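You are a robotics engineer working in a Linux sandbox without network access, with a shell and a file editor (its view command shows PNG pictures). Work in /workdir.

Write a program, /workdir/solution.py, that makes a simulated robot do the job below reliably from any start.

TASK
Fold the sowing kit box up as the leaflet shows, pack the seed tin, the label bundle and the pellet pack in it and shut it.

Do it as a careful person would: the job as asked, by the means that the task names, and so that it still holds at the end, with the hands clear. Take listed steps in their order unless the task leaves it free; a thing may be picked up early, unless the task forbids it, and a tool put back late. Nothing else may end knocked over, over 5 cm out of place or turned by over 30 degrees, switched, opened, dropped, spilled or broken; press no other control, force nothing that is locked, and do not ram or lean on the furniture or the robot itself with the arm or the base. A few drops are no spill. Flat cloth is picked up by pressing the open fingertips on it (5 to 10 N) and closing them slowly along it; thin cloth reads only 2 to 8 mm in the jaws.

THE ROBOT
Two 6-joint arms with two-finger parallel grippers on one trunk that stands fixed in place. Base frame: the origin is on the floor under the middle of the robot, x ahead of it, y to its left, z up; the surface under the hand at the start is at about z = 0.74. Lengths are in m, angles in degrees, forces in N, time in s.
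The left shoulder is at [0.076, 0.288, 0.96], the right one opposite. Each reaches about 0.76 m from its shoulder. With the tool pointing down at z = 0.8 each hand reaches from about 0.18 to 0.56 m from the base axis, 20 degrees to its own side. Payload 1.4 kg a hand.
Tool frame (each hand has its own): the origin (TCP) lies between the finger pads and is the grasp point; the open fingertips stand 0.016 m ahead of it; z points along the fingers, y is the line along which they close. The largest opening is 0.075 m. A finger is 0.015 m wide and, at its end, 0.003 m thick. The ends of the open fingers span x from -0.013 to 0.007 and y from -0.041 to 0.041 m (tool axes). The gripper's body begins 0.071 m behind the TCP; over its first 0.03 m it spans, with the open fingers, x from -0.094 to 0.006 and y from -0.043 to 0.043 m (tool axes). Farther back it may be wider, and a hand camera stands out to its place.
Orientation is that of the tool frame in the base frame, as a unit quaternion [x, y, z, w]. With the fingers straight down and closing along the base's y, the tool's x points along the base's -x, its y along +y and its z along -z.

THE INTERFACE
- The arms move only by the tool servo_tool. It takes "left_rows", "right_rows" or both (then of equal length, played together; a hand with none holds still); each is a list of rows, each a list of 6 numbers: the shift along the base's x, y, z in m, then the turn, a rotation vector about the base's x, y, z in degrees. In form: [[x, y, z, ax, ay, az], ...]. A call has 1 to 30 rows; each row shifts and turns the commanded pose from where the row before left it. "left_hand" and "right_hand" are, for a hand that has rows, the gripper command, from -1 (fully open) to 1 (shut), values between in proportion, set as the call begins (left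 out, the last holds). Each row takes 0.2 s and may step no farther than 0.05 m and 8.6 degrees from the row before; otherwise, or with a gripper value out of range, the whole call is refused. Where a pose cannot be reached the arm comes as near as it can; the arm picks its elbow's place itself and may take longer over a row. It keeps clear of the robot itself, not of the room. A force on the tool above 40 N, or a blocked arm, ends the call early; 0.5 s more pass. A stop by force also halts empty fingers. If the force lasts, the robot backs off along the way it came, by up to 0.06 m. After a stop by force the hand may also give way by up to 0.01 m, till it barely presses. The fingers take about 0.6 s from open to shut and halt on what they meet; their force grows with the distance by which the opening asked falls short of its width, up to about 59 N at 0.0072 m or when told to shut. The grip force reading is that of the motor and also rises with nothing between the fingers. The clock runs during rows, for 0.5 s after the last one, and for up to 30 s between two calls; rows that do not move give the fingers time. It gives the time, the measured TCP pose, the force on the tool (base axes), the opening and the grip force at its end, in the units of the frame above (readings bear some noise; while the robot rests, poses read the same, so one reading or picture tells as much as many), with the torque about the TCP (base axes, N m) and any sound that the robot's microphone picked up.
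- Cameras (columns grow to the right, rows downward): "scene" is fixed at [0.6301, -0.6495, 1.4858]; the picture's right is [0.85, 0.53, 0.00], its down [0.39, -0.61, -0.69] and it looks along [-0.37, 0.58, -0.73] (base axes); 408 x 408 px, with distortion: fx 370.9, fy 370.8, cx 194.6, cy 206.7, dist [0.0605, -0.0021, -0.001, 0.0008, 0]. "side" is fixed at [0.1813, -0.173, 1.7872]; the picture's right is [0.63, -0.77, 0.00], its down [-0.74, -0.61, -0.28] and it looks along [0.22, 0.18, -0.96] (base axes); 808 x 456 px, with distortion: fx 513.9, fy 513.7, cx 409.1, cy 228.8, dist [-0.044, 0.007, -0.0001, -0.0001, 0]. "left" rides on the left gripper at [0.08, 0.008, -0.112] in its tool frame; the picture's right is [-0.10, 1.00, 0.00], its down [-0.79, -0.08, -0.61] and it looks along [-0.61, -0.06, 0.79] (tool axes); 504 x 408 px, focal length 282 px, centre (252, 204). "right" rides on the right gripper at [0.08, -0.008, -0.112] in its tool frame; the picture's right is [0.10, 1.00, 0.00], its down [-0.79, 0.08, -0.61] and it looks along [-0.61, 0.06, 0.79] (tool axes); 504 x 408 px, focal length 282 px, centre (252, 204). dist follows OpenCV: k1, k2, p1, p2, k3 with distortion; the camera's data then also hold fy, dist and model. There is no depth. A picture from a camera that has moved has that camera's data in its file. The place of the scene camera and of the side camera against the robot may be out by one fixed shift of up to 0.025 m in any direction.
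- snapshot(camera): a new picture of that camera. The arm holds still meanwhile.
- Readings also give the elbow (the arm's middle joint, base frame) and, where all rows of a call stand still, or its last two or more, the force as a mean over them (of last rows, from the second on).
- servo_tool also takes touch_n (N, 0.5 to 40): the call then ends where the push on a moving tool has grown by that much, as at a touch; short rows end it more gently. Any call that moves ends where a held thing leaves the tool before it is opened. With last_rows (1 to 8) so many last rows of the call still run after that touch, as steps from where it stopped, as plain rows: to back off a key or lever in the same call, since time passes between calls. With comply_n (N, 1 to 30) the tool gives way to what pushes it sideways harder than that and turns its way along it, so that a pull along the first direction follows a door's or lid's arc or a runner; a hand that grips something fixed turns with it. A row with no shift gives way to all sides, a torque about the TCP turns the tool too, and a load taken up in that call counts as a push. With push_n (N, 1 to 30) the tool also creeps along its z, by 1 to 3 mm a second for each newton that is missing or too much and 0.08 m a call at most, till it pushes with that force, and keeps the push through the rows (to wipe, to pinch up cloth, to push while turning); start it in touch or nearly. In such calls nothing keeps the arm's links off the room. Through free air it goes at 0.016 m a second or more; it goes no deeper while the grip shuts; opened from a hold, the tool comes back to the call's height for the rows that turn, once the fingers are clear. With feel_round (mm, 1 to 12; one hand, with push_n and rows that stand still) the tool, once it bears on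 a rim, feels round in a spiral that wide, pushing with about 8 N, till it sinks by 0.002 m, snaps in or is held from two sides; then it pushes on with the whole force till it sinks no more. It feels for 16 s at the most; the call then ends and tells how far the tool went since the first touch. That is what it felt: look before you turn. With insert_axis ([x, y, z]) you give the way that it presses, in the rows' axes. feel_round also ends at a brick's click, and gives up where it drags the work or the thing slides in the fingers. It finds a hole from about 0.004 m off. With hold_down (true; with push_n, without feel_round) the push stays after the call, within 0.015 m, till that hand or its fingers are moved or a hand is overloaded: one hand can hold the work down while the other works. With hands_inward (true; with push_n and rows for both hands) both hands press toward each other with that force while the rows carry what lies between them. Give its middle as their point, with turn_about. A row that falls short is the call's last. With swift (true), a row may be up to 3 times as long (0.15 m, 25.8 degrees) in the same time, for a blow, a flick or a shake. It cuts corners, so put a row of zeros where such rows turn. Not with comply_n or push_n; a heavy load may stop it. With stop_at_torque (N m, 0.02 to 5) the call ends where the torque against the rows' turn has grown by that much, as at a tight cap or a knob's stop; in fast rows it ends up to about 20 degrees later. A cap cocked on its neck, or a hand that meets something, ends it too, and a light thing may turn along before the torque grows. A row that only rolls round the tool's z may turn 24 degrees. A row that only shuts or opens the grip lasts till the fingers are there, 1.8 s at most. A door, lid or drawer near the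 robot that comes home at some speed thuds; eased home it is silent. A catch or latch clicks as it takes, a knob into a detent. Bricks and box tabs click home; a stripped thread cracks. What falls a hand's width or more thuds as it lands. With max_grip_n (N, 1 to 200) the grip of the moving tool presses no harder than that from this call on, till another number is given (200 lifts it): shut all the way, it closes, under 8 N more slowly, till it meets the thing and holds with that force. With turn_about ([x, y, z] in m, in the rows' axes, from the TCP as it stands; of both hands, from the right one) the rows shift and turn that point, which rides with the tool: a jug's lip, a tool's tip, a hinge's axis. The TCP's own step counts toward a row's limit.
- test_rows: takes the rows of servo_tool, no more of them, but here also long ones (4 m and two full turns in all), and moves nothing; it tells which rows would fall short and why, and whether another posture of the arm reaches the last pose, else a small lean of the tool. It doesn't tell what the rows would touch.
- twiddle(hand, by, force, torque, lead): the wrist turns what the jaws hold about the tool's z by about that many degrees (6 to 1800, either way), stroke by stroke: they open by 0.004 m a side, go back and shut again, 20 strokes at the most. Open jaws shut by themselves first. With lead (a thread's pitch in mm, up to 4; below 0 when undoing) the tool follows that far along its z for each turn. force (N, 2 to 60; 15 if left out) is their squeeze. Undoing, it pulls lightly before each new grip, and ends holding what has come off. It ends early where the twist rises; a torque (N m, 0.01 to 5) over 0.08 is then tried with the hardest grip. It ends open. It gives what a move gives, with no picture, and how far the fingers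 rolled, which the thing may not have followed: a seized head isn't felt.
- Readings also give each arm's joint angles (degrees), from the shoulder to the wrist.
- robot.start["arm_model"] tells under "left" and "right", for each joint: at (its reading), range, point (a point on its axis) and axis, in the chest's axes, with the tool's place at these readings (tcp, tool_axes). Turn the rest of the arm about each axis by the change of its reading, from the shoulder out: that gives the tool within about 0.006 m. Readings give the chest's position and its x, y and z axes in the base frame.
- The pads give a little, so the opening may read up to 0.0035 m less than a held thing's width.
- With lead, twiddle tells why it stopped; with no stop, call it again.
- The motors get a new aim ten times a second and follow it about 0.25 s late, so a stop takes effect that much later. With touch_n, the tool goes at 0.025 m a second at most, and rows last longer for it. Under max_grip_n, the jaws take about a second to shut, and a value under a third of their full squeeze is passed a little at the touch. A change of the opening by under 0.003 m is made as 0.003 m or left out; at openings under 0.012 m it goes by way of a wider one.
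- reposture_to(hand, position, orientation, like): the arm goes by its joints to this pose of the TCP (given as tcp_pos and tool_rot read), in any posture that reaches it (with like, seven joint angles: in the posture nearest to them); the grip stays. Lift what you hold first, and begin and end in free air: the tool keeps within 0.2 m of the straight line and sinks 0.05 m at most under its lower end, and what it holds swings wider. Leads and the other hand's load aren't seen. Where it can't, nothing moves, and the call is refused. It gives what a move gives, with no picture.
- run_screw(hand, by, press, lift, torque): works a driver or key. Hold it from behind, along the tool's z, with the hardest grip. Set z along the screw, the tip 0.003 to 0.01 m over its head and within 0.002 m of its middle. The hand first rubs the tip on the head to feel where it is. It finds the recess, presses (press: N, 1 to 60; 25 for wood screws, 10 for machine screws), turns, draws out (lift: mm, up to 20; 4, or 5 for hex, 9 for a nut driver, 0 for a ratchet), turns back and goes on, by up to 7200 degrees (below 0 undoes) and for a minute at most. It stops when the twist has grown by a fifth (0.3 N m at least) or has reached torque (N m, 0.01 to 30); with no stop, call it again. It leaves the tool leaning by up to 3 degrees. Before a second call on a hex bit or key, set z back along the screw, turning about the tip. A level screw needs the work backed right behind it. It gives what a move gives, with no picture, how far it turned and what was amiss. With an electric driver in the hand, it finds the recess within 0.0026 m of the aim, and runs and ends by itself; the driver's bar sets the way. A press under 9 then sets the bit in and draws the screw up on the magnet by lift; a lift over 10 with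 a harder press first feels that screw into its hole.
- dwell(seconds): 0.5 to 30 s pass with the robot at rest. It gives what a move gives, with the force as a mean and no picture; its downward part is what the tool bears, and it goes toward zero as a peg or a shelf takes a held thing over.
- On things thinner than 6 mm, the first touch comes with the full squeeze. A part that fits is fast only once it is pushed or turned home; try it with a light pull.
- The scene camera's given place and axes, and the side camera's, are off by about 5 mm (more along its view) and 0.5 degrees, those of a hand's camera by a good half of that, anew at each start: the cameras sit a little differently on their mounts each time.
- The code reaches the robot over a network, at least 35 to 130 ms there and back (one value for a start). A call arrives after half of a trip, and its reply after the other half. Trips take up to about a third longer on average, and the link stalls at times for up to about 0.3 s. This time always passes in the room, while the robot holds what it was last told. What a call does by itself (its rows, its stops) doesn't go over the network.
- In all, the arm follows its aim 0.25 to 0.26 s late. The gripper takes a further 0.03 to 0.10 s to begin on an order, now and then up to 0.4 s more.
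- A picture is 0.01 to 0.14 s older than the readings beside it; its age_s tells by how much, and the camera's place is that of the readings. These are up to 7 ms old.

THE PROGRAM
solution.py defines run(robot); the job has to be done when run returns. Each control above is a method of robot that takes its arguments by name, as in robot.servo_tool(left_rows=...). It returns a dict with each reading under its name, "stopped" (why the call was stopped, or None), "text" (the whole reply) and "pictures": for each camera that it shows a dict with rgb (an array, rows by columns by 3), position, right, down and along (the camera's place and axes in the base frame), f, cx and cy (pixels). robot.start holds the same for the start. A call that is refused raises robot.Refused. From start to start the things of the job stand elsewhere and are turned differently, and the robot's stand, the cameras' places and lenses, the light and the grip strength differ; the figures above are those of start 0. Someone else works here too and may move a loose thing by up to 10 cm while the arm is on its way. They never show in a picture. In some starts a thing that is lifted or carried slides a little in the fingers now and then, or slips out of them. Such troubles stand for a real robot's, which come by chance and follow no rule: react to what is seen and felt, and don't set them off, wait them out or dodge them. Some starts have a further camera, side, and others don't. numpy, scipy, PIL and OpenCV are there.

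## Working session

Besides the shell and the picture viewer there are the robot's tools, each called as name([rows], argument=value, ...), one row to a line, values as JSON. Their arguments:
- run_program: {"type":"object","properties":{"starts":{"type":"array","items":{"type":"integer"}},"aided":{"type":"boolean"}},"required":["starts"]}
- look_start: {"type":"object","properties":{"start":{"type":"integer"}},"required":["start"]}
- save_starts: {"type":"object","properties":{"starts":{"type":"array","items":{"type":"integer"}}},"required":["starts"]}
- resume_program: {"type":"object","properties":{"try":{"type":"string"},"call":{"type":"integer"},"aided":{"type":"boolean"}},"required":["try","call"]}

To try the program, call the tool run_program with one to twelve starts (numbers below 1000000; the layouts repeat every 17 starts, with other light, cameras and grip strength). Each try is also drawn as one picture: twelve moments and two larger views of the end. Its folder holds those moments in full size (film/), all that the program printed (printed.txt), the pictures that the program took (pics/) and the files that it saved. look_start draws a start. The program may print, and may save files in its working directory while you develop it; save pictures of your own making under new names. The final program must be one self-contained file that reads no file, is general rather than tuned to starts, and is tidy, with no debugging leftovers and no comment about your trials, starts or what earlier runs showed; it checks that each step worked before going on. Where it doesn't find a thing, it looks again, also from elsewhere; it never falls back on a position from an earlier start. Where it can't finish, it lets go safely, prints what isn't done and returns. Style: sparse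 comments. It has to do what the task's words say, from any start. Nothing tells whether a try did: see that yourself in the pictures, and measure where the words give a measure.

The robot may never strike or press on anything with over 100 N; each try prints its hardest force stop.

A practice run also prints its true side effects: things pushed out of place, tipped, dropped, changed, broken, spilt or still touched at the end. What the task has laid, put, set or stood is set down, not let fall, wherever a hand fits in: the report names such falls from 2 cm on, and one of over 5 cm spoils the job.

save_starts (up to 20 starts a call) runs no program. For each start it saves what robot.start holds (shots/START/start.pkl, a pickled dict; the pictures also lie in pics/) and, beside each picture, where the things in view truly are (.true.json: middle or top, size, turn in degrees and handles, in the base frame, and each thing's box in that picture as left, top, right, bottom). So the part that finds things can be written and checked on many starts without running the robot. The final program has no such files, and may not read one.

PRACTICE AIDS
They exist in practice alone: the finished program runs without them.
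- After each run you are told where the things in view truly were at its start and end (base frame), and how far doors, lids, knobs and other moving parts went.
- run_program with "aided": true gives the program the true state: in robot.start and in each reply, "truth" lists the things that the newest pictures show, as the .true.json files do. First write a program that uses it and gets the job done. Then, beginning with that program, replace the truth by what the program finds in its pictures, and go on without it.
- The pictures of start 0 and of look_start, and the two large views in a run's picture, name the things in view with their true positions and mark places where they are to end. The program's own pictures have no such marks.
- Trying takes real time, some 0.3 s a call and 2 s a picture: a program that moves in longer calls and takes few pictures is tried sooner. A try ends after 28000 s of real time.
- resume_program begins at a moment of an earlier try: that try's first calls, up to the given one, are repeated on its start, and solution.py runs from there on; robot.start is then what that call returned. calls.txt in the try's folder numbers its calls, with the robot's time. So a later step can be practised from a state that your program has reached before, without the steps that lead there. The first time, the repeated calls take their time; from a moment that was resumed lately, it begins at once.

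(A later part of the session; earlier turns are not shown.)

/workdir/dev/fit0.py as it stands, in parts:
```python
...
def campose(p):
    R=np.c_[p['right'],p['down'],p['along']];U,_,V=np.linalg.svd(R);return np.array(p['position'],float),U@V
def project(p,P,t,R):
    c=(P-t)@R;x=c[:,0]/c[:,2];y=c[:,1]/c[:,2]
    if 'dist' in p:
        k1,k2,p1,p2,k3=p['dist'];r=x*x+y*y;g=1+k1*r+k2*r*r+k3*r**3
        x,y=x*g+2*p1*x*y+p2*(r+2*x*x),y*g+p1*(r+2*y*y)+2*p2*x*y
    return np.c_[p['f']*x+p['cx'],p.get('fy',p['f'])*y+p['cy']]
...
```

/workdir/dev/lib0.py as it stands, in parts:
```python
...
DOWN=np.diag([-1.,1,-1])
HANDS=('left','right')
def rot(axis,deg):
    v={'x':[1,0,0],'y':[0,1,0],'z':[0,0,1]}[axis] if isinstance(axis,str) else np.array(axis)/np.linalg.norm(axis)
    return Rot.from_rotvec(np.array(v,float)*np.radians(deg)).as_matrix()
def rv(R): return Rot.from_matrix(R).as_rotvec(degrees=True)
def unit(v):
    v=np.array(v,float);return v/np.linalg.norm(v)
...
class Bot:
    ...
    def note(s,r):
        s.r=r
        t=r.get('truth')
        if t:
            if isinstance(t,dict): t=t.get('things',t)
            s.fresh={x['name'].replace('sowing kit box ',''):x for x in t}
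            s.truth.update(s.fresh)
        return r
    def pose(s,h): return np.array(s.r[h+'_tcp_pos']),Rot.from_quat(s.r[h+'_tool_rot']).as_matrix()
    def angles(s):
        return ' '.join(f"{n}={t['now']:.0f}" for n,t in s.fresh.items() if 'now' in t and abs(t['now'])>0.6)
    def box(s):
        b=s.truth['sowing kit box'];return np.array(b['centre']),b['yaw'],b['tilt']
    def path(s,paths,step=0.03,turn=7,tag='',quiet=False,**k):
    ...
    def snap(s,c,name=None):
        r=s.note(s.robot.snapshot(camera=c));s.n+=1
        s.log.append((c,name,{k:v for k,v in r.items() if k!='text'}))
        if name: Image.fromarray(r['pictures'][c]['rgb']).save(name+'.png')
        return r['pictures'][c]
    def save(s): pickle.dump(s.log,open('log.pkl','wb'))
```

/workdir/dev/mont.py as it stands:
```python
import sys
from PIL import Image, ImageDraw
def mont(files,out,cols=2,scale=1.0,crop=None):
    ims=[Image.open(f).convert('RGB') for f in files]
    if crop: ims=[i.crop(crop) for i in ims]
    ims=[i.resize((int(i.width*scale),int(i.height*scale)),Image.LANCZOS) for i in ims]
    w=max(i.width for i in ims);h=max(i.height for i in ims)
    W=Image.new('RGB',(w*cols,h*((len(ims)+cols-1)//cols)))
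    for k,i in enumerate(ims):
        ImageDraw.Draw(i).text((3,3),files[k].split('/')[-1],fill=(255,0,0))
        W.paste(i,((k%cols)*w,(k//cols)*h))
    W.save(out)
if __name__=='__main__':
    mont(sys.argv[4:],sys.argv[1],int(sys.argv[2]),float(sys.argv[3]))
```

View /workdir/pics/m.png

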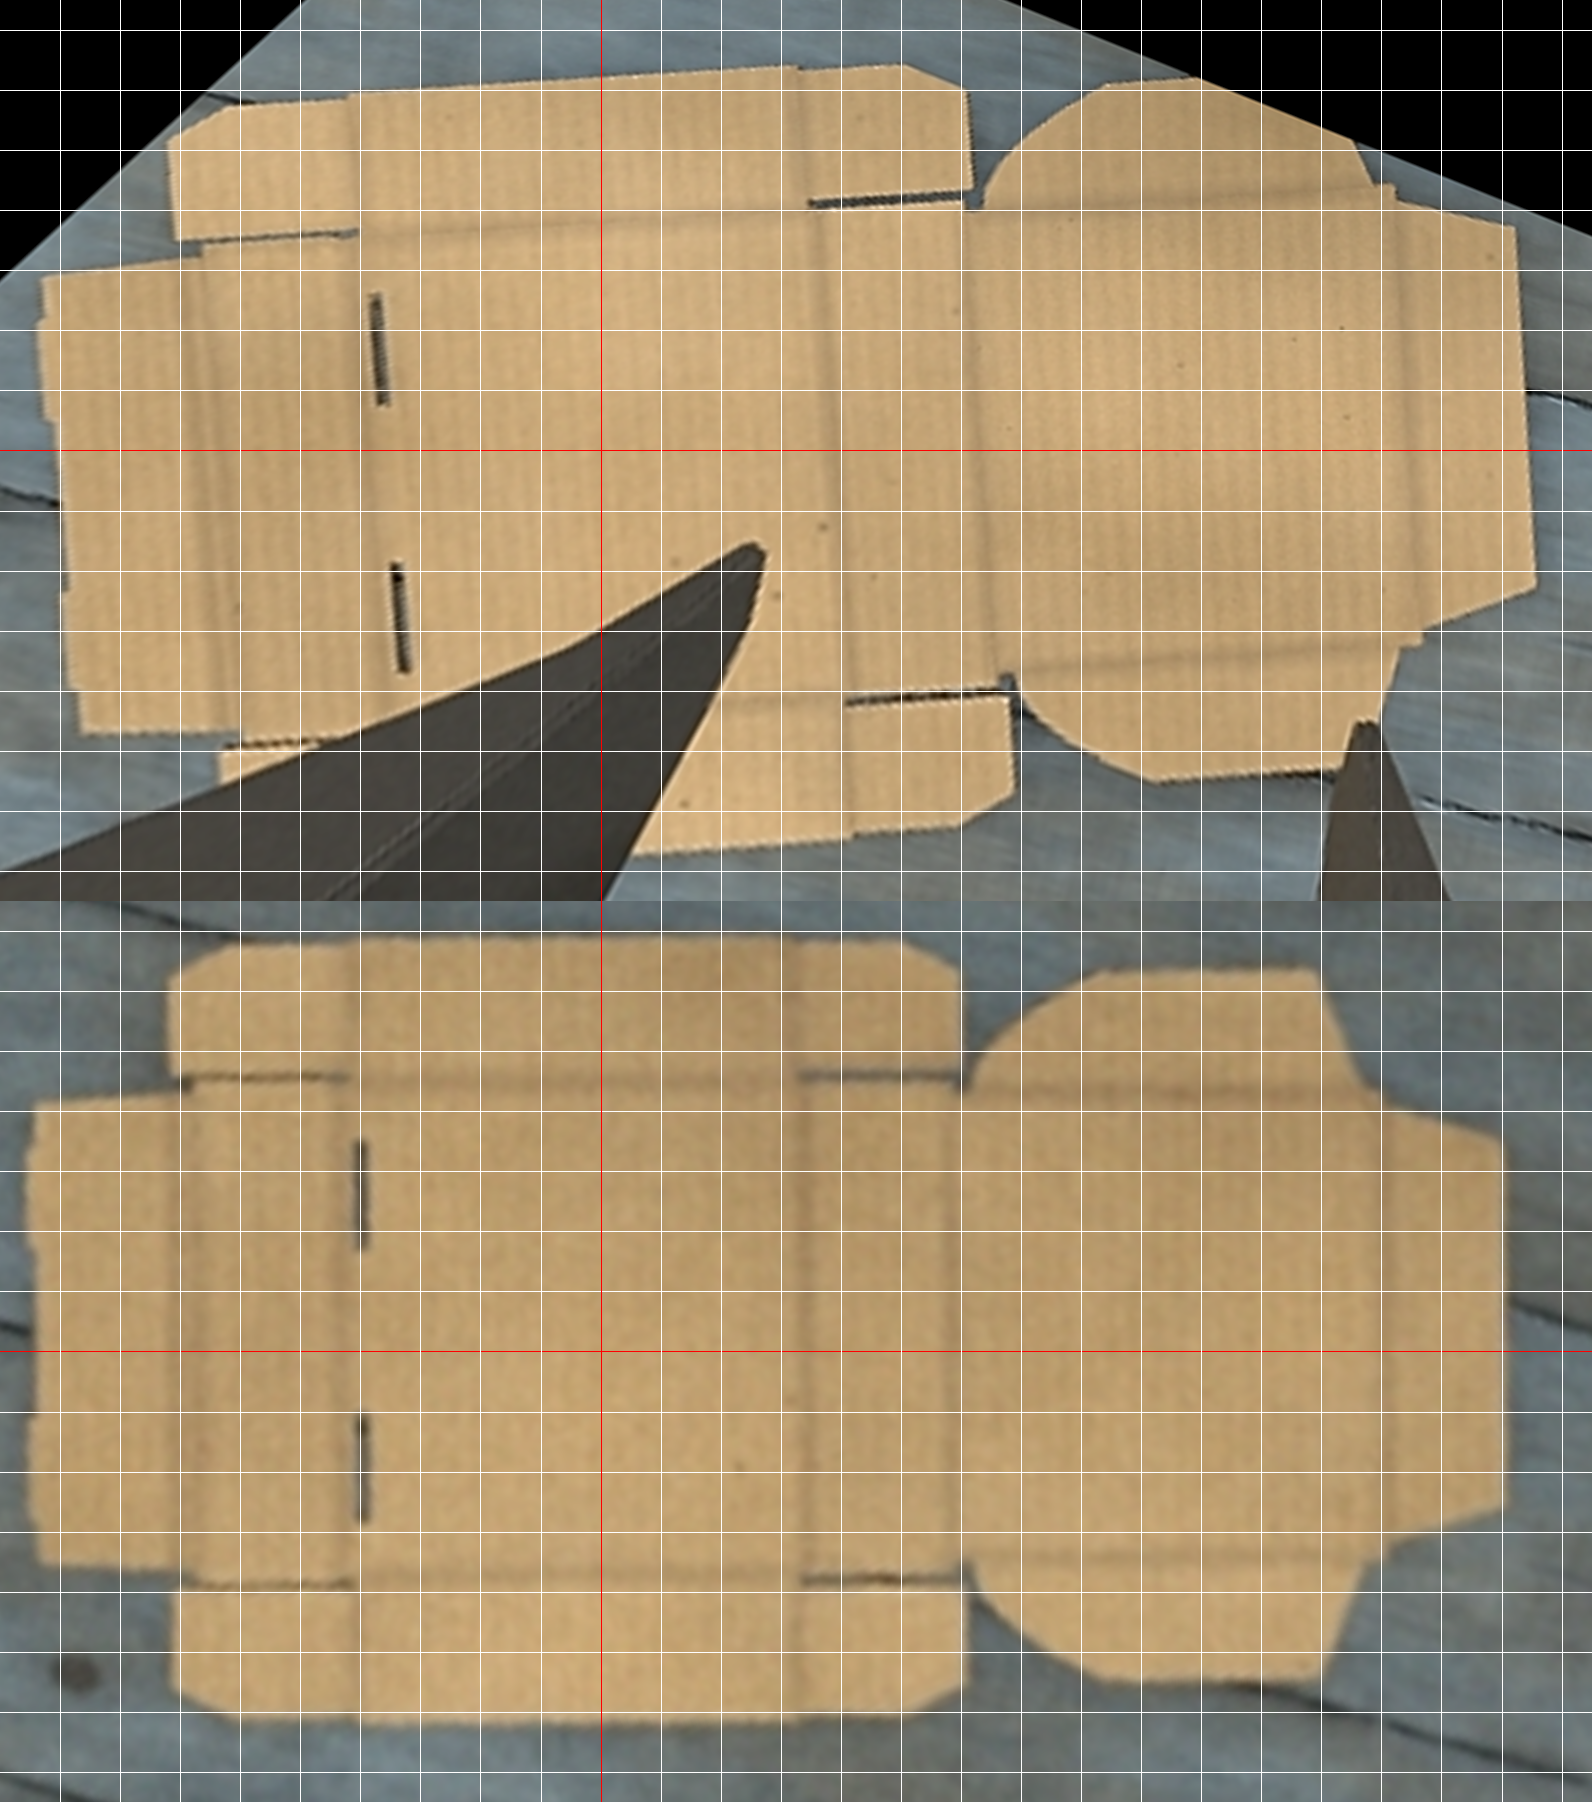

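```bash
cd /workdir; cat > dev/fit1.py <<'E'
import sys;sys.path.insert(0,'dev')
from fit0 import *
HALF=np.array([(0,-179),(29,-179),(30,-181.5),(62,-181.5),(63,-179),(77,-179),(79.5,-131.5),(79.5,-128),(82.5,-128),(82.5,-75),(85,-75),(85,-135),(118,-135),(129,-115),(129,-74),(131,-74),(131,74),(129,74),(129,110),(118,130),(85,130),(85,75),(81,75),(81,127),(78,127),(78,132),(86,134.5),(95,141),(104,151),(112,163),(118,176),(118,247),(79,262),(79,269),(74,269),(61,310),(0,310)])/1e3
SLOT=np.array([(28,-73),(28,-69),(64,-69),(64,-73)])/1e3
def segs(H,S):
    out=[]
    for poly,closed in((H,0),(S,1)):
        n=len(poly)
        for i in range(n-1+closed):
            a,b=poly[i],poly[(i+1)%n]
            out.append((a,b));out.append((b*[-1,1],a*[-1,1]))
    return out
def samples(H,S,step=0.004):
    P=[];N=[];I=[]
    for k,(a,b) in enumerate(segs(H,S)):
        L=np.linalg.norm(b-a)
        if L<0.006: continue
        d=(b-a)/L;n=max(1,int((L-0.004)/step))
        for t in (np.arange(n)+0.5)/n:
            P.append(a+d*(0.002+t*(L-0.004)));N.append([d[1],-d[0]]);I.append(k)
    return np.array(P),np.array(N),np.array(I)
def measure(p,t,R,P,N,rng):
    rgb=p['rgb'].astype('f4')
    # t,R camera in box frame (z=0 table)
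    z=np.where(((t[:2]-P)*N).sum(1)>0,0.0,TH)
    P3=np.c_[P,z]
    uv=project(p,P3,t,R);T=project(p,P3+np.c_[-N[:,1],N[:,0],0*z]*1e-3,t,R)-uv
    n=np.c_[T[:,1],-T[:,0]];n/=np.linalg.norm(n,axis=1)[:,None]
    o=project(p,P3+np.c_[N,0*z]*1e-3,t,R)-uv;n*=np.sign((o*n).sum(1))[:,None]
    s=np.arange(-rng-3,rng+3.01,0.5)
    G=uv[:,None]+s[None,:,None]*n[:,None]-0.5
    h,w=rgb.shape[:2]
    ok=(G[...,0].min(1)>1)&(G[...,0].max(1)<w-2)&(G[...,1].min(1)>1)&(G[...,1].max(1)<h-2)&(((P3-t)@R)[:,2]>0.02)
    V=cv2.remap(rgb,G[...,0].astype('f4'),G[...,1].astype('f4'),cv2.INTER_LINEAR)
    C=(V[...,0]-V[...,2])/(V[...,0]+V[...,2]+10)
    g=V[:,:-4,0]-V[:,4:,0];g=g[:,4:-4];sc=s[6:-6]
    good=(C[:,:-12]>0.15)&(C[:,12:]<-0.03)&(V[:,12:,2]>70)
    g=np.where(good,g,0);k=g.argmax(1);i=np.arange(len(k))
    ok&=(g[i,k]>25)&(k>0)&(k<g.shape[1]-1)
    g=V[:,:-4,0]-V[:,4:,0];g=g[:,4:-4];k=np.clip(k,1,g.shape[1]-2)
    a,b,c=g[i,k-1],g[i,k],g[i,k+1];d=np.clip(0.5*(a-c)/(a-2*b+c-1e-6),-1,1)
    return ok,P3,uv+n*(sc[k]+0.5*d)[:,None],n
TH=0.003
def fit(p,t,R,P,N,rngs=(30,20,10,5,3,3)):
    t0,R0=t,R;x=np.zeros(6)
    get=lambda x:(t0+x[:3],Rot.from_rotvec(x[3:]).as_matrix()@R0)
    for rng in rngs:
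        ok,P3,m,n=measure(p,*get(x),P,N,rng)
        f=lambda x:np.r_[((project(p,P3[ok],*get(x))-m[ok])*n[ok]).sum(1),x[:3]/0.03,x[3:]/0.15]
        r=least_squares(f,x,loss='cauchy',f_scale=max(0.5,rng/6),x_scale=[.001]*3+[.003]*3);x=r.x
    sd=np.sqrt(np.diag(np.linalg.inv(r.jac.T@r.jac)))*0.5
    return *get(x),ok.sum(),np.median(abs(r.fun[:-6])),sd
if __name__=='__main__':
    L=pickle.load(open('runs/003_start0/log.pkl','rb'));bp=json.load(open('dev/poses.json'))[0]
    B=rot('z',np.degrees(bp[2]));b0=np.array([bp[0],bp[1],0.74])
    P,N,I=samples(HALF,SLOT)
    res=[]
    for c,name,r in L:
        p=r['pictures'][c];t,R=campose(p);tb,Rb=B.T@(t-b0),B.T@R
        t1,R1,n,e,sd=fit(p,tb,Rb,P,N)
        res.append((name,p,t1,R1,n,e))
        dR=B@R1@R.T;s=''
        if c in HANDS:
            tcp=np.array(r[c+'_tcp_pos']);T=Rot.from_quat(r[c+'_tool_rot']).as_matrix()
            s=f"tcp {np.round((B@t1+b0+dR@(tcp-t)-tcp)*1e3,1)} toolrot {np.round(T.T@rv(dR),1)} q {r[c+'_joint angles']}"
        print(name,n,round(e,2),np.round((B@t1+b0-t)*1e3,1),s,'sd',np.round(sd[:3]*1e3,1))
    pickle.dump(res,open('dev/res.pkl','wb'))
E
python3 dev/fit1.py
```

```text
Traceback (most recent call last):
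  File "/workdir/dev/fit1.py", line 64, in <module>
    tcp=np.array(r[c+'_tcp_pos']);T=Rot.from_quat(r[c+'_tool_rot']).as_matrix()
                 ~^^^^^^^^^^^^^^
KeyError: 'left_tcp_pos'
```

```bash
cd /workdir; python3 -c "
import pickle
L=pickle.load(open('runs/003_start0/log.pkl','rb'));print(L[0][2].keys());print({k:v for k,v in L[0][2].items() if k not in ('pictures','truth')}); print({k:v for k,v in L[0][2]['pictures']['left'].items() if k!='rgb'})"; grep -A22 '^t: ' runs/003_start0/printed.txt | cut -c1-200
```

```text
dict_keys(['stopped', 'taken', 'truth', 'pictures'])
{'stopped': None, 'taken': ''}
{'position': array([0.2561, 0.0942, 1.1071]), 'right': array([ 0.0983,  0.9951, -0.0118]), 'down': array([ 0.8397, -0.0766,  0.5376]), 'along': array([ 0.534 , -0.0628, -0.8431]), 'f': 282.3, 'cx': 252.0, 'cy': 204.0, 'age_s': 0.042}
```

```bash
cd /workdir; cat > dev/kin.py <<'E'
SIDE={'left':1,'right':-1}
TIP=0.016
TOOL=np.array([0.044,0,0.1663])
LIM=np.array([[-148,148],[-88,118],[2,175],[-88,88],[-88,88],[-118,118]])
def joints_of(h,reading):
    q=np.array(reading,float);s=SIDE[h]
    return np.array([-s*q[0],q[1],q[3],q[4],s*(q[5]-90),s*q[6]])
def fk(h,q,chain=False):
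    p=np.array([0.06,0.3*SIDE[h],0.96]);R=np.eye(3);P=[];A=[]
    for ax,ang,link in(('z',q[0],[0.02,0,0]),('y',q[1],[0,0,0.264]),('y',q[2]-90,[0.245,0,0.06]),('y',q[3]-90,[0,0,-0.074]),('x',q[4],[0,0,0]),('z',q[5],DOWN@TOOL)):
        P.append(p);A.append(R[:,'xyz'.index(ax)]);R=R@rot(ax,ang);p=p+R@link
    return (p,R@DOWN,np.array(P),np.array(A)) if chain else (p,R@DOWN)
def ik(h,p,R):
    w=np.array(p)-R@TOOL-[0.06,0.3*SIDE[h],0.96]
    a=np.degrees(np.arctan2(w[1],w[0]))
    ph,b,c=Rot.from_matrix(rot('z',-a)@R@DOWN).as_euler('YXZ',degrees=True)
    r=np.hypot(w[0],w[1])-0.02+0.074*np.sin(np.radians(ph));z=w[2]+0.074*np.cos(np.radians(ph))
    L1,L2=0.264,np.hypot(0.245,0.06);d=np.hypot(r,z)
    cs=(d*d-L1*L1-L2*L2)/(2*L1*L2);e=np.arccos(np.clip(cs,-1,1))
    q1=np.degrees(np.arctan2(r,z)-np.arctan2(L2*np.sin(e),L1+L2*np.cos(e)))
    q2=np.degrees(e+np.arctan2(0.06,0.245))
    q=np.array([a,q1,q2,ph+180-q1-q2,b,c])
    margin=min((q-LIM[:,0]).min(),(LIM[:,1]-q).min(),(L1+L2-d)*400)
    return q,margin
E
cat dev/kin.py >> dev/lib0.py
python3 - <<'E'
import re
s=open('/workdir/dev/lib0.py').read()
s=s.replace("        s.r=r\n        t=r.get('truth')","        if 't' in r: s.r=r\n        t=r.get('truth')")
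s=s.replace("{k:v for k,v in r.items() if k!='text'}","{k:v for k,v in {**s.r,**r}.items() if k!='text'}")
open('/workdir/dev/lib0.py','w').write(s)
s=open('/workdir/dev/fit1.py').read()
s=s.replace("tcp=np.array(r[c+'_tcp_pos']);T=Rot.from_quat(r[c+'_tool_rot']).as_matrix()","T=R@CT[c][1].T;tcp=t-T@CT[c][0]")
s=s.replace("q {r[c+'_joint angles']}","q {np.round(ik(c,tcp,T)[0])}")
s=s.replace("    res=[]\n","""    res=[];CT={};d=pickle.load(open('shots/0/start.pkl','rb'))
    for c in HANDS:
        t,R=campose(d['pictures'][c]);T=Rot.from_quat(d[c+'_tool_rot']).as_matrix();CT[c]=(T.T@(t-d[c+'_tcp_pos']),T.T@R);print(CT[c])
        q=joints_of(c,d[c+'_joint angles']);print(q,fk(c,q)[0],d[c+'_tcp_pos'],ik(c,np.array(d[c+'_tcp_pos']),T))
""")
open('/workdir/dev/fit1.py','w').write(s)
E
python3 dev/fit1.py
```

```text
(array([ 0.0801,  0.0075, -0.1117]), array([[-0.096 , -0.7894, -0.6064],
       [ 0.9954, -0.076 , -0.0587],
       [ 0.0003, -0.6092,  0.793 ]]))
[-35.8  24.1  81.6  74.1  -0.2  35.7] [0.3245 0.0769 0.9521] [0.3247, 0.0769, 0.952] (array([-35.8147,  24.1203,  81.5862,  74.0666,  -0.119 ,  35.7004]), np.float64(13.933392240938446))
(array([ 0.0806, -0.0077, -0.1117]), array([[ 0.099 , -0.7887, -0.6067],
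       [ 0.9951,  0.0786,  0.0601],
       [ 0.0003, -0.6097,  0.7926]]))
[ 9.4  4.5 94.  81.5  0.3 -9.4] [ 0.3038 -0.2515  1.0061] [0.3039, -0.2516, 1.0062] (array([ 9.3498,  4.4628, 93.9985, 81.4829,  0.3392, -9.3499]), np.float64(6.5171256650830145))
l00 162 0.14 [-6.8  0.8 -3. ] tcp [-2.8 -1.6 -0.4] toolrot [-1.5 -2.2  3.7] q [-33.  28.  69.  87.  -3.  33.] sd [0.9 0.8 0.6]
l01 174 0.15 [-3.2  2.7  0.3] tcp [-1.2  0.1  1.7] toolrot [-1.3 -1.2  3.6] q [-6. 14. 88. 83. -1.  6.] sd [1.3 0.6 0.6]
l02 90 0.22 [6.8 2.6 5.8] tcp [ 5.3 -0.4  4.6] toolrot [-1.1  0.9  3.2] q [  1.  24. 109.  51.  -2.  19.] sd [1.9 1.  1.2]
l03 44 0.08 [-0.1  2.5 -0.7] tcp [2.6 0.2 0.7] toolrot [-1.  -1.2  3.6] q [ 1. 36. 96. 52. -2. 19.] sd [3.3 3.1 1.4]
l04 33 0.09 [-1.  -1.9 -2.1] tcp [ 2.8 -2.2  0.2] toolrot [-1.4 -1.9  3.1] q [-15.  43.  84.  57.  -3.  35.] sd [ 3.8 10.1  2.4]
l05 53 0.14 [-1.6  2.2 -4. ] tcp [ 0.9  0.2 -2. ] toolrot [-1.6 -1.5  3.7] q [-35.  74.  20.  86.  -1.  36.] sd [3.4 3.  1.6]
l06 62 0.09 [-2.1 -4.4 -4. ] tcp [ 1.9 -2.7 -1.7] toolrot [-3.  -2.1  2.9] q [-42.  46.  79.  59.  -4.  44.] sd [1.3 2.2 2. ]
l07 107 0.17 [-1.7  1.8 -1.4] tcp [ 0.8 -0.2  0.2] toolrot [-1.6 -1.5  3.6] q [-27.  25. 115.  45.  -3.  28.] sd [0.9 0.6 1.2]
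l08 100 0.07 [ 1.5 -0.3  4. ] tcp [-0.2  0.7  2.4] toolrot [-2.   0.7  3.5] q [-32.  29.  88.  54.  -5. -26.] sd [1.7 1.4 0.7]
l09 67 0.09 [ 6.9 -7.9  1.6] tcp [ 2.9 -2.  -1.9] toolrot [0.3 2.1 3.7] q [-44.  45.  73.  58.  -9. -64.] sd [2.  1.1 0.9]
l10 81 0.18 [-2.3 -1.6 -1.6] tcp [ 2.1 -1.4  1.1] toolrot [-0.4 -1.7  3.2] q [-14.  19. 103.  55.   9.  75.] sd [3.2 1.5 0.6]
l11 73 0.16 [-1.8  0.3 -0.7] tcp [-1.2 -1.6  1.8] toolrot [-1.7 -1.3  3.8] q [-35.  15. 120.  11.  21.  30.] sd [1.4 4.3 0.9]
l12 75 0.1 [0.1 0.1 2. ] tcp [-1.3 -1.   0.7] toolrot [-1.8  0.3  3.8] q [-27.  25. 130. -14.  -9.  -9.] sd [2.7 1.9 0.7]
l13 12 0.31 [ -2.7  -3.7 -92.8] tcp [ 10.2 -20.  -59.7] toolrot [-13.1 -17.5  16. ] q [-33.  36. 110.  20.   0.  -5.] sd [16.4 15.8  4.6]
l14 59 0.14 [-3.8  2.7 -1.2] tcp [1.  1.  1.6] toolrot [-0.4 -1.9  3.6] q [-32.  34. 113.  32.   7.  71.] sd [0.3 0.7 0.5]
l15 88 0.17 [-2.5  4.1 -0.9] tcp [-0.8  0.7  1.1] toolrot [-1.2 -1.3  4. ] q [-29.  29.  89.  54.   4.  31.] sd [2.9 4.1 0.6]
side 195 0.13 [-10.1  12.5  -3.2]  sd [4.9 4.5 3.1]
scene 285 0.11 [9.  1.7 3.8]  sd [2.7 0.8 1.7]
r00 119 0.13 [-5.4  2.  -2. ] tcp [-2.  -5.1 -2.2] toolrot [2.2 0.  2.6] q [ 37.  30.  62.  87.   0. -13.] sd [1.  1.  1.1]
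r01 98 0.1 [-4.6 -1.2 -6.5] tcp [-0.4 -7.8 -6. ] toolrot [ 2.1 -0.5  2.6] q [ 40.  43.  63.  73.   0. -15.] sd [1.6 0.9 2.3]
r02 56 0.16 [0.8 2.5 5.5] tcp [ 4.2 -3.3  1.5] toolrot [-0.2  2.9  3.2] q [45. 42. 67. 72.  0. 39.] sd [3.4 1.1 2.7]
r03 46 0.1 [-1.8 -0.1 -7. ] tcp [-2.3 -6.9 -4.5] toolrot [ 1.1 -1.7  2.5] q [ 36.  36.  76.  68.  -0. -71.] sd [7.6 8.9 6.3]
r04 65 0.11 [ 0.5 -0.8 -0.7] tcp [ 3.3 -6.3 -4.3] toolrot [1.6 1.5 2.3] q [42. 30. 88. 32.  1. -3.] sd [1.6 3.5 3.8]
r05 43 0.13 [-0.1 -1.1 -2.2] tcp [ 3.2 -6.9 -5.7] toolrot [1.8 1.4 2.3] q [47. 43. 86. 21. -1. -7.] sd [3.3 5.8 4.4]
r06 128 0.1 [-4046.  -1191.8  -171. ] tcp [-3970.9 -1282.2   -39.8] toolrot [ 47.  -48.2  42. ] q [ 41.  36. 101.  43.   0.  -2.] sd [2378.4   15.    41.3]
r07 38 0.13 [ 3.7  2.2 -2.2] tcp [ 5.1 -6.1 -3.8] toolrot [1.7 1.9 2.8] q [49. 48. 71. 76.  1. -9.] sd [8.6 4.8 3.5]
r08 123 0.13 [-5.8  1.5 -3. ] tcp [-2.2 -5.2 -2.9] toolrot [ 2.1 -0.2  2.5] q [ 37.  30.  62.  88.   0. -13.] sd [0.9 0.9 1. ]
```

```bash
cd /workdir; cat > dev/fit2.py <<'E'
import sys;sys.path.insert(0,'dev')
from fit1 import *
import fit1
L=pickle.load(open('runs/003_start0/log.pkl','rb'));bp=json.load(open('dev/poses.json'))[0]
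res={r[0]:r for r in pickle.load(open('dev/res.pkl','rb'))}
B=rot('z',np.degrees(bp[2]));b0=np.array([bp[0],bp[1],0.74])
CT={};d=pickle.load(open('shots/0/start.pkl','rb'))
for c in HANDS:
    t,R=campose(d['pictures'][c]);T=Rot.from_quat(d[c+'_tool_rot']).as_matrix();CT[c]=(T.T@(t-d[c+'_tcp_pos']),T.T@R)
P,N,I=samples(HALF,SLOT)
V=[]
for c,name,r in L:
    if c not in HANDS or name in('l13','l14','r06'): continue
    p=r['pictures'][c];t,R=campose(p);T=R@CT[c][1].T;tcp=t-T@CT[c][0];q=ik(c,tcp,T)[0]
    ok,P3,m,n=measure(p,res[name][2],res[name][3],P,N,3)
    V.append((c,name,p,q,ok,P3,m,n))
ns=I.max()//2+1
# each segment: offset at both ends
SG=segs(HALF,SLOT);U=np.array([np.linalg.norm(P[i]-SG[I[i]][I[i]%2])/np.linalg.norm(SG[I[i]][0]-SG[I[i]][1]) for i in range(len(P))])
def cam(c,q,x):
    p,T=fk(c,q+x[:6]);return p+T@(CT[c][0]+x[6:9]/1e3),T@Rot.from_rotvec(np.radians(x[9:12])).as_matrix()@CT[c][1]
nv=len(V)
def f(x,split=False):
    out=[];o=x[24:24+2*ns].reshape(ns,2)/1e3;off=o[I//2,0]*(1-U)+o[I//2,1]*U;e=x[24+2*ns:].reshape(nv,6)
    for k,(c,name,p,q,ok,P3,m,n) in enumerate(V):
        t,R=cam(c,q+e[k],x[:12] if c=='left' else x[12:24])
        Q=P3+np.c_[N*off[:,None],0*off]
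        out.append(((project(p,Q[ok],B.T@(t-b0),B.T@R)-m[ok])*n[ok]).sum(1)/0.3)
    if split: return out
    pr=np.tile([3]*6+[3]*3+[0.4]*3,2)
    return np.r_[np.concatenate(out),x[:24]/pr,x[24:24+2*ns]/4,e.ravel()/0.15]
x=least_squares(f,np.zeros(24+2*ns+6*nv),loss='soft_l1').x
print(np.round(x[:24].reshape(2,12),2))
e=x[24+2*ns:].reshape(nv,6)
for v,r,ee in zip(V,f(x,True),e): print(v[1],np.round(np.median(abs(r))*0.3,2),np.round(ee,2),np.round(v[3]))
o=x[24:24+2*ns].reshape(ns,2)
for k in sorted(set(I//2)):
    a,b=SG[2*k];dd=unit(b-a);n=np.array([dd[1],-dd[0]]);print(np.round(a*1e3+n*o[k,0],1),np.round(b*1e3+n*o[k,1],1),sum((v[4]&(I//2==k)).sum() for v in V))
E
time python3 dev/fit2.py
```

```text
[[-0.6  -0.09  0.01 -0.27  2.12 -2.8   0.74 -2.92 -0.52  0.17 -0.03  0.12]
 [ 0.29  0.12  0.14  0.64 -1.96 -2.59 -1.63 -3.49  2.97 -0.19  0.15  0.13]]
l00 0.1 [-0.54  0.03 -0.07 -0.08  0.24  0.53] [-33.  28.  69.  87.  -3.  33.]
l01 0.09 [ 0.14 -0.21 -0.03 -0.13 -0.73 -0.18] [-6. 14. 88. 83. -1.  6.]
l02 0.1 [ 0.04 -0.12 -0.11  0.   -0.66 -0.04] [  1.  24. 109.  51.  -2.  19.]
l03 0.05 [ 0.01 -0.01 -0.11 -0.23 -0.51  0.04] [ 1. 36. 96. 52. -2. 19.]
l04 0.07 [ 0.13 -0.02 -0.08 -0.13 -0.08  0.11] [-15.  43.  84.  57.  -3.  35.]
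l05 0.1 [ 0.2   0.29  0.05 -0.02  0.11  0.01] [-35.  74.  20.  86.  -1.  36.]
l06 0.07 [ 0.26  0.09  0.04  0.03  0.18 -0.05] [-42.  46.  79.  59.  -4.  44.]
l07 0.1 [-0.18 -0.08  0.   -0.04  0.01  0.22] [-27.  25. 115.  45.  -3.  28.]
l08 0.08 [ 0.01  0.01  0.03 -0.01 -0.    0.06] [-32.  29.  88.  54.  -5. -26.]
l09 0.09 [0.09 0.18 0.02 0.01 0.17 0.07] [-44.  45.  73.  58.  -9. -64.]
l10 0.11 [-0.04 -0.13 -0.    0.37 -0.48 -0.02] [-14.  19. 103.  55.   9.  75.]
l11 0.09 [-0.06  0.06  0.14  0.08  0.11 -0.35] [-35.  15. 120.  11.  21.  30.]
l12 0.09 [-0.16  0.05 -0.01  0.18  0.08 -0.37] [-27.  25. 130. -14.  -9.  -9.]
l15 0.11 [-0.22 -0.05  0.14  0.09  0.04 -0.03] [-29.  29.  89.  54.   4.  31.]
r00 0.11 [ 0.15 -0.17 -0.03 -0.    0.04 -0.09] [ 37.  30.  62.  87.   0. -13.]
r01 0.08 [-0.09  0.01 -0.04 -0.06 -0.01  0.01] [ 40.  43.  63.  73.   0. -15.]
r02 0.11 [-0.09  0.08  0.01 -0.01  0.03 -0.11] [45. 42. 67. 72.  0. 39.]
r03 0.1 [ 0.06 -0.03 -0.01  0.    0.01  0.03] [ 36.  36.  76.  68.  -0. -71.]
r04 0.09 [-0.02 -0.01  0.07  0.22  0.05  0.23] [42. 30. 88. 32.  1. -3.]
r05 0.1 [ 0.01  0.08  0.12  0.19 -0.09  0.29] [47. 43. 86. 21. -1. -7.]
r07 0.1 [-0.19  0.2  -0.06 -0.29 -0.16 -0.07] [49. 48. 71. 76.  1. -9.]
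r08 0.12 [ 0.18 -0.18 -0.03 -0.05  0.07 -0.09] [ 37.  30.  62.  88.   0. -13.]
[   0.  -177.8] [  29.  -177.7] 98
[  30.  -180.8] [  62.  -180.8] 136
[  63.  -177.9] [  77.  -177.6] 16
[  75.9 -178.9] [  79.2 -131.5] 101
[  82.5 -128. ] [ 82.5 -75. ] 0
[ 85. -75.] [  85. -135.] 0
[  85.  -133.1] [ 118.  -133.3] 64
[ 117.4 -134.7] [ 127.9 -114.4] 47
[ 128.6 -115. ] [128.2 -74. ] 174
[130.2 -74. ] [130.3  74. ] 674
[128.5  74. ] [128.4 110. ] 48
[128.7 109.8] [118.4 130.2] 20
[118. 130.] [ 85.  130.2] 65
[ 84.9 130. ] [85.3 75. ] 15
[81.4 75. ] [ 81.6 127. ] 20
[ 77.8 132.8] [ 85.8 135.3] 4
[ 86.2 134.3] [ 95.2 140.8] 10
[ 94.7 141.2] [103.7 151.3] 26
[103.3 151.5] [110.8 163.8] 18
[110.6 163.6] [117.2 176.4] 21
[117.7 176. ] [117.8 247. ] 51
[118.3 247.7] [ 79.4 263. ] 78
[ 78.9 262. ] [ 78.9 269. ] 2
[ 73.2 268.8] [ 60.9 310. ] 34
[ 61.  310.2] [  0.  310.1] 74
[ 28. -69.] [ 64. -69.] 0
[ 64. -73.] [ 28. -73.] 0
real	0m23.286s
user	0m29.240s
sys	0m0.144s
```

```bash
cd /workdir; cat >> dev/lib0.py <<'E'
OFF={'left':np.array([-0.6,-0.09,0.01,-0.27,2.12,-2.8]),'right':np.array([0.29,0.12,0.14,0.64,-1.96,-2.59])}
class Bot2(Bot):
    def __init__(s,robot):
        super().__init__(robot);s.getbox()
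    def getbox(s):
        c,yaw,tilt=s.box();s.B=rot('z',yaw);s.b0=np.array([c[0],c[1],0.74])
    def W(s,p): return s.b0+s.B@np.array(p,float)
    def conv(s,h,p,R):
        tcp=s.W(p)-TIP*(s.B@R)[:,2];q,m=ik(h,tcp,s.B@R)
        if m<1: print('!! reach',h,np.round(p,3),np.round(q),round(m,1))
        return fk(h,q-OFF[h])
    def tip(s,h):
        p,R=s.pose(h);p,R=fk(h,ik(h,p,R)[0]+OFF[h]);return s.B.T@(p+TIP*R[:,2]-s.b0),s.B.T@R
    def mv(s,paths,tag='',**k):
        r=s.path({h:[s.conv(h,p,R) for p,R in v] for h,v in paths.items()},quiet=True,**k)
        for h,v in paths.items():
            p,R=s.tip(h)
            say(f"#{s.n} {tag} {h[0]} tip{np.round(p*1e3,1)} err{np.round((p-v[-1][0])*1e3,1)} {np.round(rv(R@v[-1][1].T))} F{np.round(s.B.T@r[h+'_force'],1)} w{r[h+'_width']}",r['stopped'] or '',[ (k,v) for k,v in r.items() if 'sound' in k or 'hear' in k] or '')
        c,yaw,tilt=s.box()
        say('      ',s.angles(),'| box',np.round(s.B.T@(c-s.b0)*1e3),yaw,tilt)
        return r
    def to(s,h,p,R,**k): return s.mv({h:[(np.array(p,float),R)]},**k)
    def look(s,name,c='side'):
        s.snap(c,name);say('   look',name,s.angles())
_f=None
def say(*a):
    global _f
    if _f is None: _f=open('out.txt','w')
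    print(*a,file=_f,flush=True)
def tool(az,lean=0,side=0):
    return rot('z',az)@rot('y',-lean)@rot('x',side)@DOWN
E
cat > dev/e2.py <<'E'
def run(robot):
    b=Bot2(robot)
    b.B=rot('z',16.4)
    RL=tool(0)
    b.to('left',[-0.03,0.11,0.08],RL,left_hand=-1)
    b.to('left',[-0.03,0.11,0.012],RL,step=0.015)
    b.to('left',[-0.03,0.11,0.003],RL,step=0.003)
    b.to('left',[-0.03,0.11,-0.005],RL,step=0.003)
    b.to('left',[-0.03,0.11,-0.02],RL,step=0.003)
    say(b.r['text'])
    R=tool(0,5)
    b.to('right',[0.14,-0.03,0.08],R,right_hand=1)
    b.look('a0','scene')
    b.to('right',[0.142,-0.03,0.008],R,step=0.015)
    b.to('right',[0.142,-0.03,-0.002],R,step=0.002)
    b.snap('right','a1');b.snap('left','a2')
    b.to('right',[0.130,-0.03,-0.002],R,step=0.002)
    b.snap('right','a3');b.look('a4','scene')
    for th in (10,20,30,45,60,75,90):
        r=0.044
        b.to('right',[0.0815+r*np.cos(np.radians(th))+0.004,-0.03,r*np.sin(np.radians(th))-0.003],R,step=0.002,tag=str(th))
    b.snap('right','a5');b.snap('left','a6');b.look('a7','scene')
    b.to('right',[0.15,-0.03,0.05],R,step=0.01)
    b.look('a8','scene')
    b.save()
E
cat dev/lib0.py dev/e2.py > solution.py
```

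```text
(no output)
```

run_program(starts=[0], aided=true)

```text
start 0: the program ran to its end; ended at 29 s after 26 calls; force stops 0; side effects: kit box is still touched; kit box lid is still touched; picture: runs/004_start0/film.png
truly, at the start (base frame, m): sowing kit box middle [0.406, 0.093, 0.741], turned 16.0 degrees; seed tin middle [0.613, -0.158, 0.75], turned 118.0 degrees; sowing kit box inside top [0.406, 0.094, 0.743], turned 16.0 degrees; label bundle middle [0.431, -0.2, 0.749], turned -17.0 degrees; pellet pack middle [0.342, -0.332, 0.75], turned -178.0 degrees; sowing kit box left side middle [0.305, 0.063, 0.741], turned to -0.0 degrees (shut 90.0, open 0.0); sowing kit box left back ear middle [0.277, 0.159, 0.741], turned to 0.0 degrees (shut 90.0, open 0.0); sowing kit box left front ear middle [0.334, -0.036, 0.741], turned to -0.0 degrees (shut 90.0, open 0.0); sowing kit box back wall middle [0.378, 0.189, 0.741], turned to -0.0 degrees (shut 90.0, open 0.0); sowing kit box front wall middle [0.435, -0.004, 0.741], turned to -0.0 degrees (shut 90.0, open 0.0); sowing kit box wall top middle [0.442, -0.03, 0.741], turned to -0.0 degrees (shut 90.0, open 0.0); sowing kit box inner wall middle [0.45, -0.056, 0.741], turned to 0.0 degrees (shut 90.0, open 0.0); sowing kit box right side middle [0.508, 0.122, 0.741], turned to -0.0 degrees (shut 90.0, open 0.0); sowing kit box left lid wing middle [0.258, 0.257, 0.741], turned to 0.0 degrees (shut 90.0, open 0.0); sowing kit box lid middle [0.351, 0.281, 0.741], turned to 0.0 degrees (shut 90.0, open 0.0); sowing kit box right back ear middle [0.479, 0.218, 0.741], turned to 0.0 degrees (shut 90.0, open 0.0)
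truly, at the end (base frame, m): sowing kit box middle [0.406, 0.093, 0.742], turned 16.0 degrees; seed tin middle [0.613, -0.158, 0.75], turned 118.0 degrees; sowing kit box inside top [0.406, 0.094, 0.743], turned 16.0 degrees; label bundle middle [0.431, -0.2, 0.749], turned -17.0 degrees; pellet pack middle [0.342, -0.332, 0.75], turned -178.0 degrees; sowing kit box back wall middle [0.378, 0.189, 0.741], turned to -0.1 degrees (shut 90.0, open 0.0); sowing kit box front wall middle [0.435, -0.004, 0.742], turned to 0.0 degrees (shut 90.0, open 0.0); sowing kit box wall top middle [0.443, -0.03, 0.742], turned to -0.0 degrees (shut 90.0, open 0.0); sowing kit box left back ear middle [0.277, 0.159, 0.741], turned to 0.0 degrees (shut 90.0, open 0.0); sowing kit box inner wall middle [0.45, -0.056, 0.742], turned to -0.0 degrees (shut 90.0, open 0.0); sowing kit box right front ear middle [0.536, 0.024, 0.742], turned to 0.0 degrees (shut 90.0, open 0.0); sowing kit box lid middle [0.351, 0.281, 0.741], turned to 0.1 degrees (shut 90.0, open 0.0); sowing kit box left lid wing middle [0.258, 0.257, 0.742], turned to 0.2 degrees (shut 90.0, open 0.0); sowing kit box right side middle [0.508, 0.122, 0.742], turned to 0.0 degrees (shut 90.0, open 0.0); sowing kit box left side middle [0.305, 0.063, 0.741], turned to 0.0 degrees (shut 90.0, open 0.0); sowing kit box right back ear middle [0.479, 0.218, 0.742], turned to -0.0 degrees (shut 90.0, open 0.0)
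truly, parts that move: sowing kit box left side turns from 90 (shut) to 0 (open) degrees: -0 at the start, -0 to -0 on the way, 0 at the end; sowing kit box left back ear turns from 90 (shut) to 0 (open) degrees: 0 at the start, 0 to 0 on the way, 0 at the end; sowing kit box left front ear turns from 90 (shut) to 0 (open) degrees: -0 at the start, -0 to -0 on the way, 0 at the end; sowing kit box back wall turns from 90 (shut) to 0 (open) degrees: -0 at the start, -0.1 to -0 on the way, -0.1 at the end; sowing kit box front wall turns from 90 (shut) to 0 (open) degrees: -0 at the start, -0 to -0 on the way, 0 at the end; sowing kit box wall top turns from 90 (shut) to 0 (open) degrees: -0 at the start, -0 to -0 on the way, -0 at the end; sowing kit box inner wall turns from 90 (shut) to 0 (open) degrees: 0 at the start, 0 to 0 on the way, -0 at the end; sowing kit box right side turns from 90 (shut) to 0 (open) degrees: -0 at the start, -0 to -0 on the way, 0 at the end
!! reach right [ 0.14 -0.03  0.08] [ 39.  79.  14.  82.  -2. -22.] -51.5
!! reach right [ 0.142 -0.03   0.008] [ 39.  86.  14.  76.  -2. -22.] -48.5
!! reach right [ 0.142 -0.03  -0.002] [ 39.  87.  14.  75.  -2. -22.] -48.2
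!! reach right [ 0.13  -0.03  -0.002] [ 39.  87.  14.  75.  -2. -22.] -43.8
!! reach right [ 0.129 -0.03   0.005] [ 39.  86.  14.  76.  -2. -22.] -43.5
!! reach right [ 0.127 -0.03   0.012] [ 39.  85.  14.  76.  -2. -23.] -43.0
!! reach right [ 0.124 -0.03   0.019] [ 39.  85.  14.  77.  -2. -23.] -42.1
!! reach right [ 0.117 -0.03   0.028] [ 39.  84.  14.  78.  -2. -23.] -39.9
!! reach right [ 0.108 -0.03   0.035] [ 40.  83.  14.  79.  -2. -23.] -36.9
!! reach right [ 0.097 -0.03   0.04 ] [ 40.  82.  14.  79.  -2. -24.] -33.2
!! reach right [ 0.086 -0.03   0.041] [ 41.  82.  14.  79.  -2. -24.] -29.2
!! reach right [ 0.15 -0.03  0.05] [ 38.  82.  14.  79.  -2. -22.] -53.2
```

```bash
cd /workdir; R=$(ls -d runs/* | tail -1); cat $R/out.txt $R/printed.txt; python3 dev/mont.py pics/m.png 3 1 $R/a?.png
```

```text
#1  l tip[-29.1 109.1  81.4] err[ 0.9 -0.9  1.4] [-0. -0. -0.] F[-0.8  0.4  0.3] w0.0751  
        | box [0. 0. 1.] 16.0 0
#2  l tip[-28.6 109.3  13.8] err[ 1.4 -0.7  1.8] [-0. -0. -0.] F[-0.4  0.4 -0.3] w0.0751  
        | box [0. 0. 1.] 16.0 0
#3  l tip[-28.8 109.5   4.2] err[ 1.2 -0.5  1.2] [-0. -0. -0.] F[-0.4 -0.4  0. ] w0.0751  
        | box [0. 0. 1.] 16.0 0
#4  l tip[-28.4 109.5   2.8] err[ 1.6 -0.5  7.8] [-0. -0. -0.] F[0.2 0.  6.1] w0.0751  
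        | box [0. 0. 2.] 16.0 0
#5  l tip[-28.7 109.7   1.6] err[ 1.3 -0.3 21.6] [ 0.  0. -0.] F[-0.8  0.9 16.3] w0.0751  
        | box [0. 0. 2.] 16.0 0
t: 8.1
left_tcp_pos: [0.3463, 0.1855, 0.7584]
left_tool_rot: [-0.17, 0.985, -0.014, -0.011]
left_force: [-1.0, 0.6, 16.3]
left_ft_torque: [0.6, 0.17, -0.02]
left_width: 0.0751
left_grip_force: 0.0
left_joint angles: [15.9, 34.3, 0.0, 115.3, 30.9, 88.0, 35.6]
left_elbow: [0.2219, 0.2541, 1.178]
right_tcp_pos: [0.304, -0.2517, 1.0062]
right_tool_rot: [0.0, 1.0, 0.003, 0.0]
right_force: [0.2, -0.5, -0.2]
right_ft_torque: [-0.01, 0.0, -0.03]
right_width: 0.0751
right_grip_force: 0.1
right_joint angles: [9.4, 4.5, 0.0, 94.0, 81.5, 89.7, 9.4]
right_elbow: [0.1001, -0.2932, 1.2231]
left joints allow a turn about the tool's z of: [160.0, -80.0]
chest position: [-0.0002, -0.0001, 0.96]
chest axes: [[1.0, 0.0, 0.0002], [0.0, 1.0, 0.0001], [-0.0002, -0.0001, 1.0]]
#6  r tip[ 24.  -79.2  57.3] err[-116.   -49.2  -22.7] [ 0. -0. -0.] F[-1.1 -1.2 -0.1] w0.0  
        | box [0. 0. 2.] 16.0 0
   look a0 
#8  r tip[ 30.7 -75.7   4.9] err[-111.3  -45.7   -3.1] [ 0. -0. -0.] F[ 2.   0.5 -0.1] w0.0  
        | box [0. 0. 2.] 16.0 0
#9  r tip[ 30.5 -75.7   3.2] err[-111.5  -45.7    5.2] [ 0. -0. -0.] F[-2.3 -1.   2.6] w0.0  
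        | box [0. 0. 2.] 16.0 0
#12  r tip[ 30.1 -74.4   3.4] err[-99.9 -44.4   5.4] [ 0. -0. -0.] F[-1.9 -2.3  3.9] w0.0  
        | box [0. 0. 2.] 16.0 0
   look a4 
#15 10 r tip[ 30.  -74.6   3.8] err[-98.9 -44.6  -0.8] [ 0. -0. -0.] F[-2.4 -2.1  1.9] w0.0  
        | box [0. 0. 2.] 16.0 0
#16 20 r tip[ 29.7 -73.6   4.5] err[-97.2 -43.6  -7.6] [ 0. -0.  0.] F[ 1.5 -0.   1.1] w0.0  
        | box [0. 0. 2.] 16.0 0
#17 30 r tip[ 25.  -72.7   4.9] err[-98.6 -42.7 -14.1] [-0.  0.  0.] F[ 0.7  0.5 -0.2] w0.0  
        | box [0. 0. 2.] 16.0 0
#18 45 r tip[ 22.8 -72.2  11.6] err[-93.8 -42.2 -16.5] [-0.  0.  0.] F[ 1.2 -0.1  0.1] w0.0  
        | box [0. 0. 2.] 16.0 0
#19 60 r tip[ 22.8 -68.6  21.7] err[-84.7 -38.6 -13.4] [0. 0. 0.] F[ 0.8  0.3 -1.1] w0.0  
        | box [0. 0. 2.] 16.0 0
#20 75 r tip[ 21.1 -65.7  28.1] err[-75.8 -35.7 -11.4] [ 0. -0.  0.] F[ 1.2  0.4 -0.3] w0.0  
        | box [0. 0. 2.] 16.0 0
#21 90 r tip[ 17.5 -61.6  27.9] err[-68.  -31.6 -13.1] [-0.  0.  0.] F[-2.  -0.5  0.5] w0.0  
        | box [0. 0. 2.] 16.0 0
   look a7 
#25  r tip[ 28.2 -78.6  33. ] err[-121.8  -48.6  -17. ] [ 0. -0. -0.] F[ 1.5 -0.6  0.1] w0.0  
        | box [0. 0. 2.] 16.0 0
   look a8 
!! reach right [ 0.14 -0.03  0.08] [ 39.  79.  14.  82.  -2. -22.] -51.5
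!! reach right [ 0.142 -0.03   0.008] [ 39.  86.  14.  76.  -2. -22.] -48.5
!! reach right [ 0.142 -0.03  -0.002] [ 39.  87.  14.  75.  -2. -22.] -48.2
!! reach right [ 0.13  -0.03  -0.002] [ 39.  87.  14.  75.  -2. -22.] -43.8
!! reach right [ 0.129 -0.03   0.005] [ 39.  86.  14.  76.  -2. -22.] -43.5
!! reach right [ 0.127 -0.03   0.012] [ 39.  85.  14.  76.  -2. -23.] -43.0
!! reach right [ 0.124 -0.03   0.019] [ 39.  85.  14.  77.  -2. -23.] -42.1
!! reach right [ 0.117 -0.03   0.028] [ 39.  84.  14.  78.  -2. -23.] -39.9
!! reach right [ 0.108 -0.03   0.035] [ 40.  83.  14.  79.  -2. -23.] -36.9
!! reach right [ 0.097 -0.03   0.04 ] [ 40.  82.  14.  79.  -2. -24.] -33.2
!! reach right [ 0.086 -0.03   0.041] [ 41.  82.  14.  79.  -2. -24.] -29.2
!! reach right [ 0.15 -0.03  0.05] [ 38.  82.  14.  79.  -2. -22.] -53.2
```

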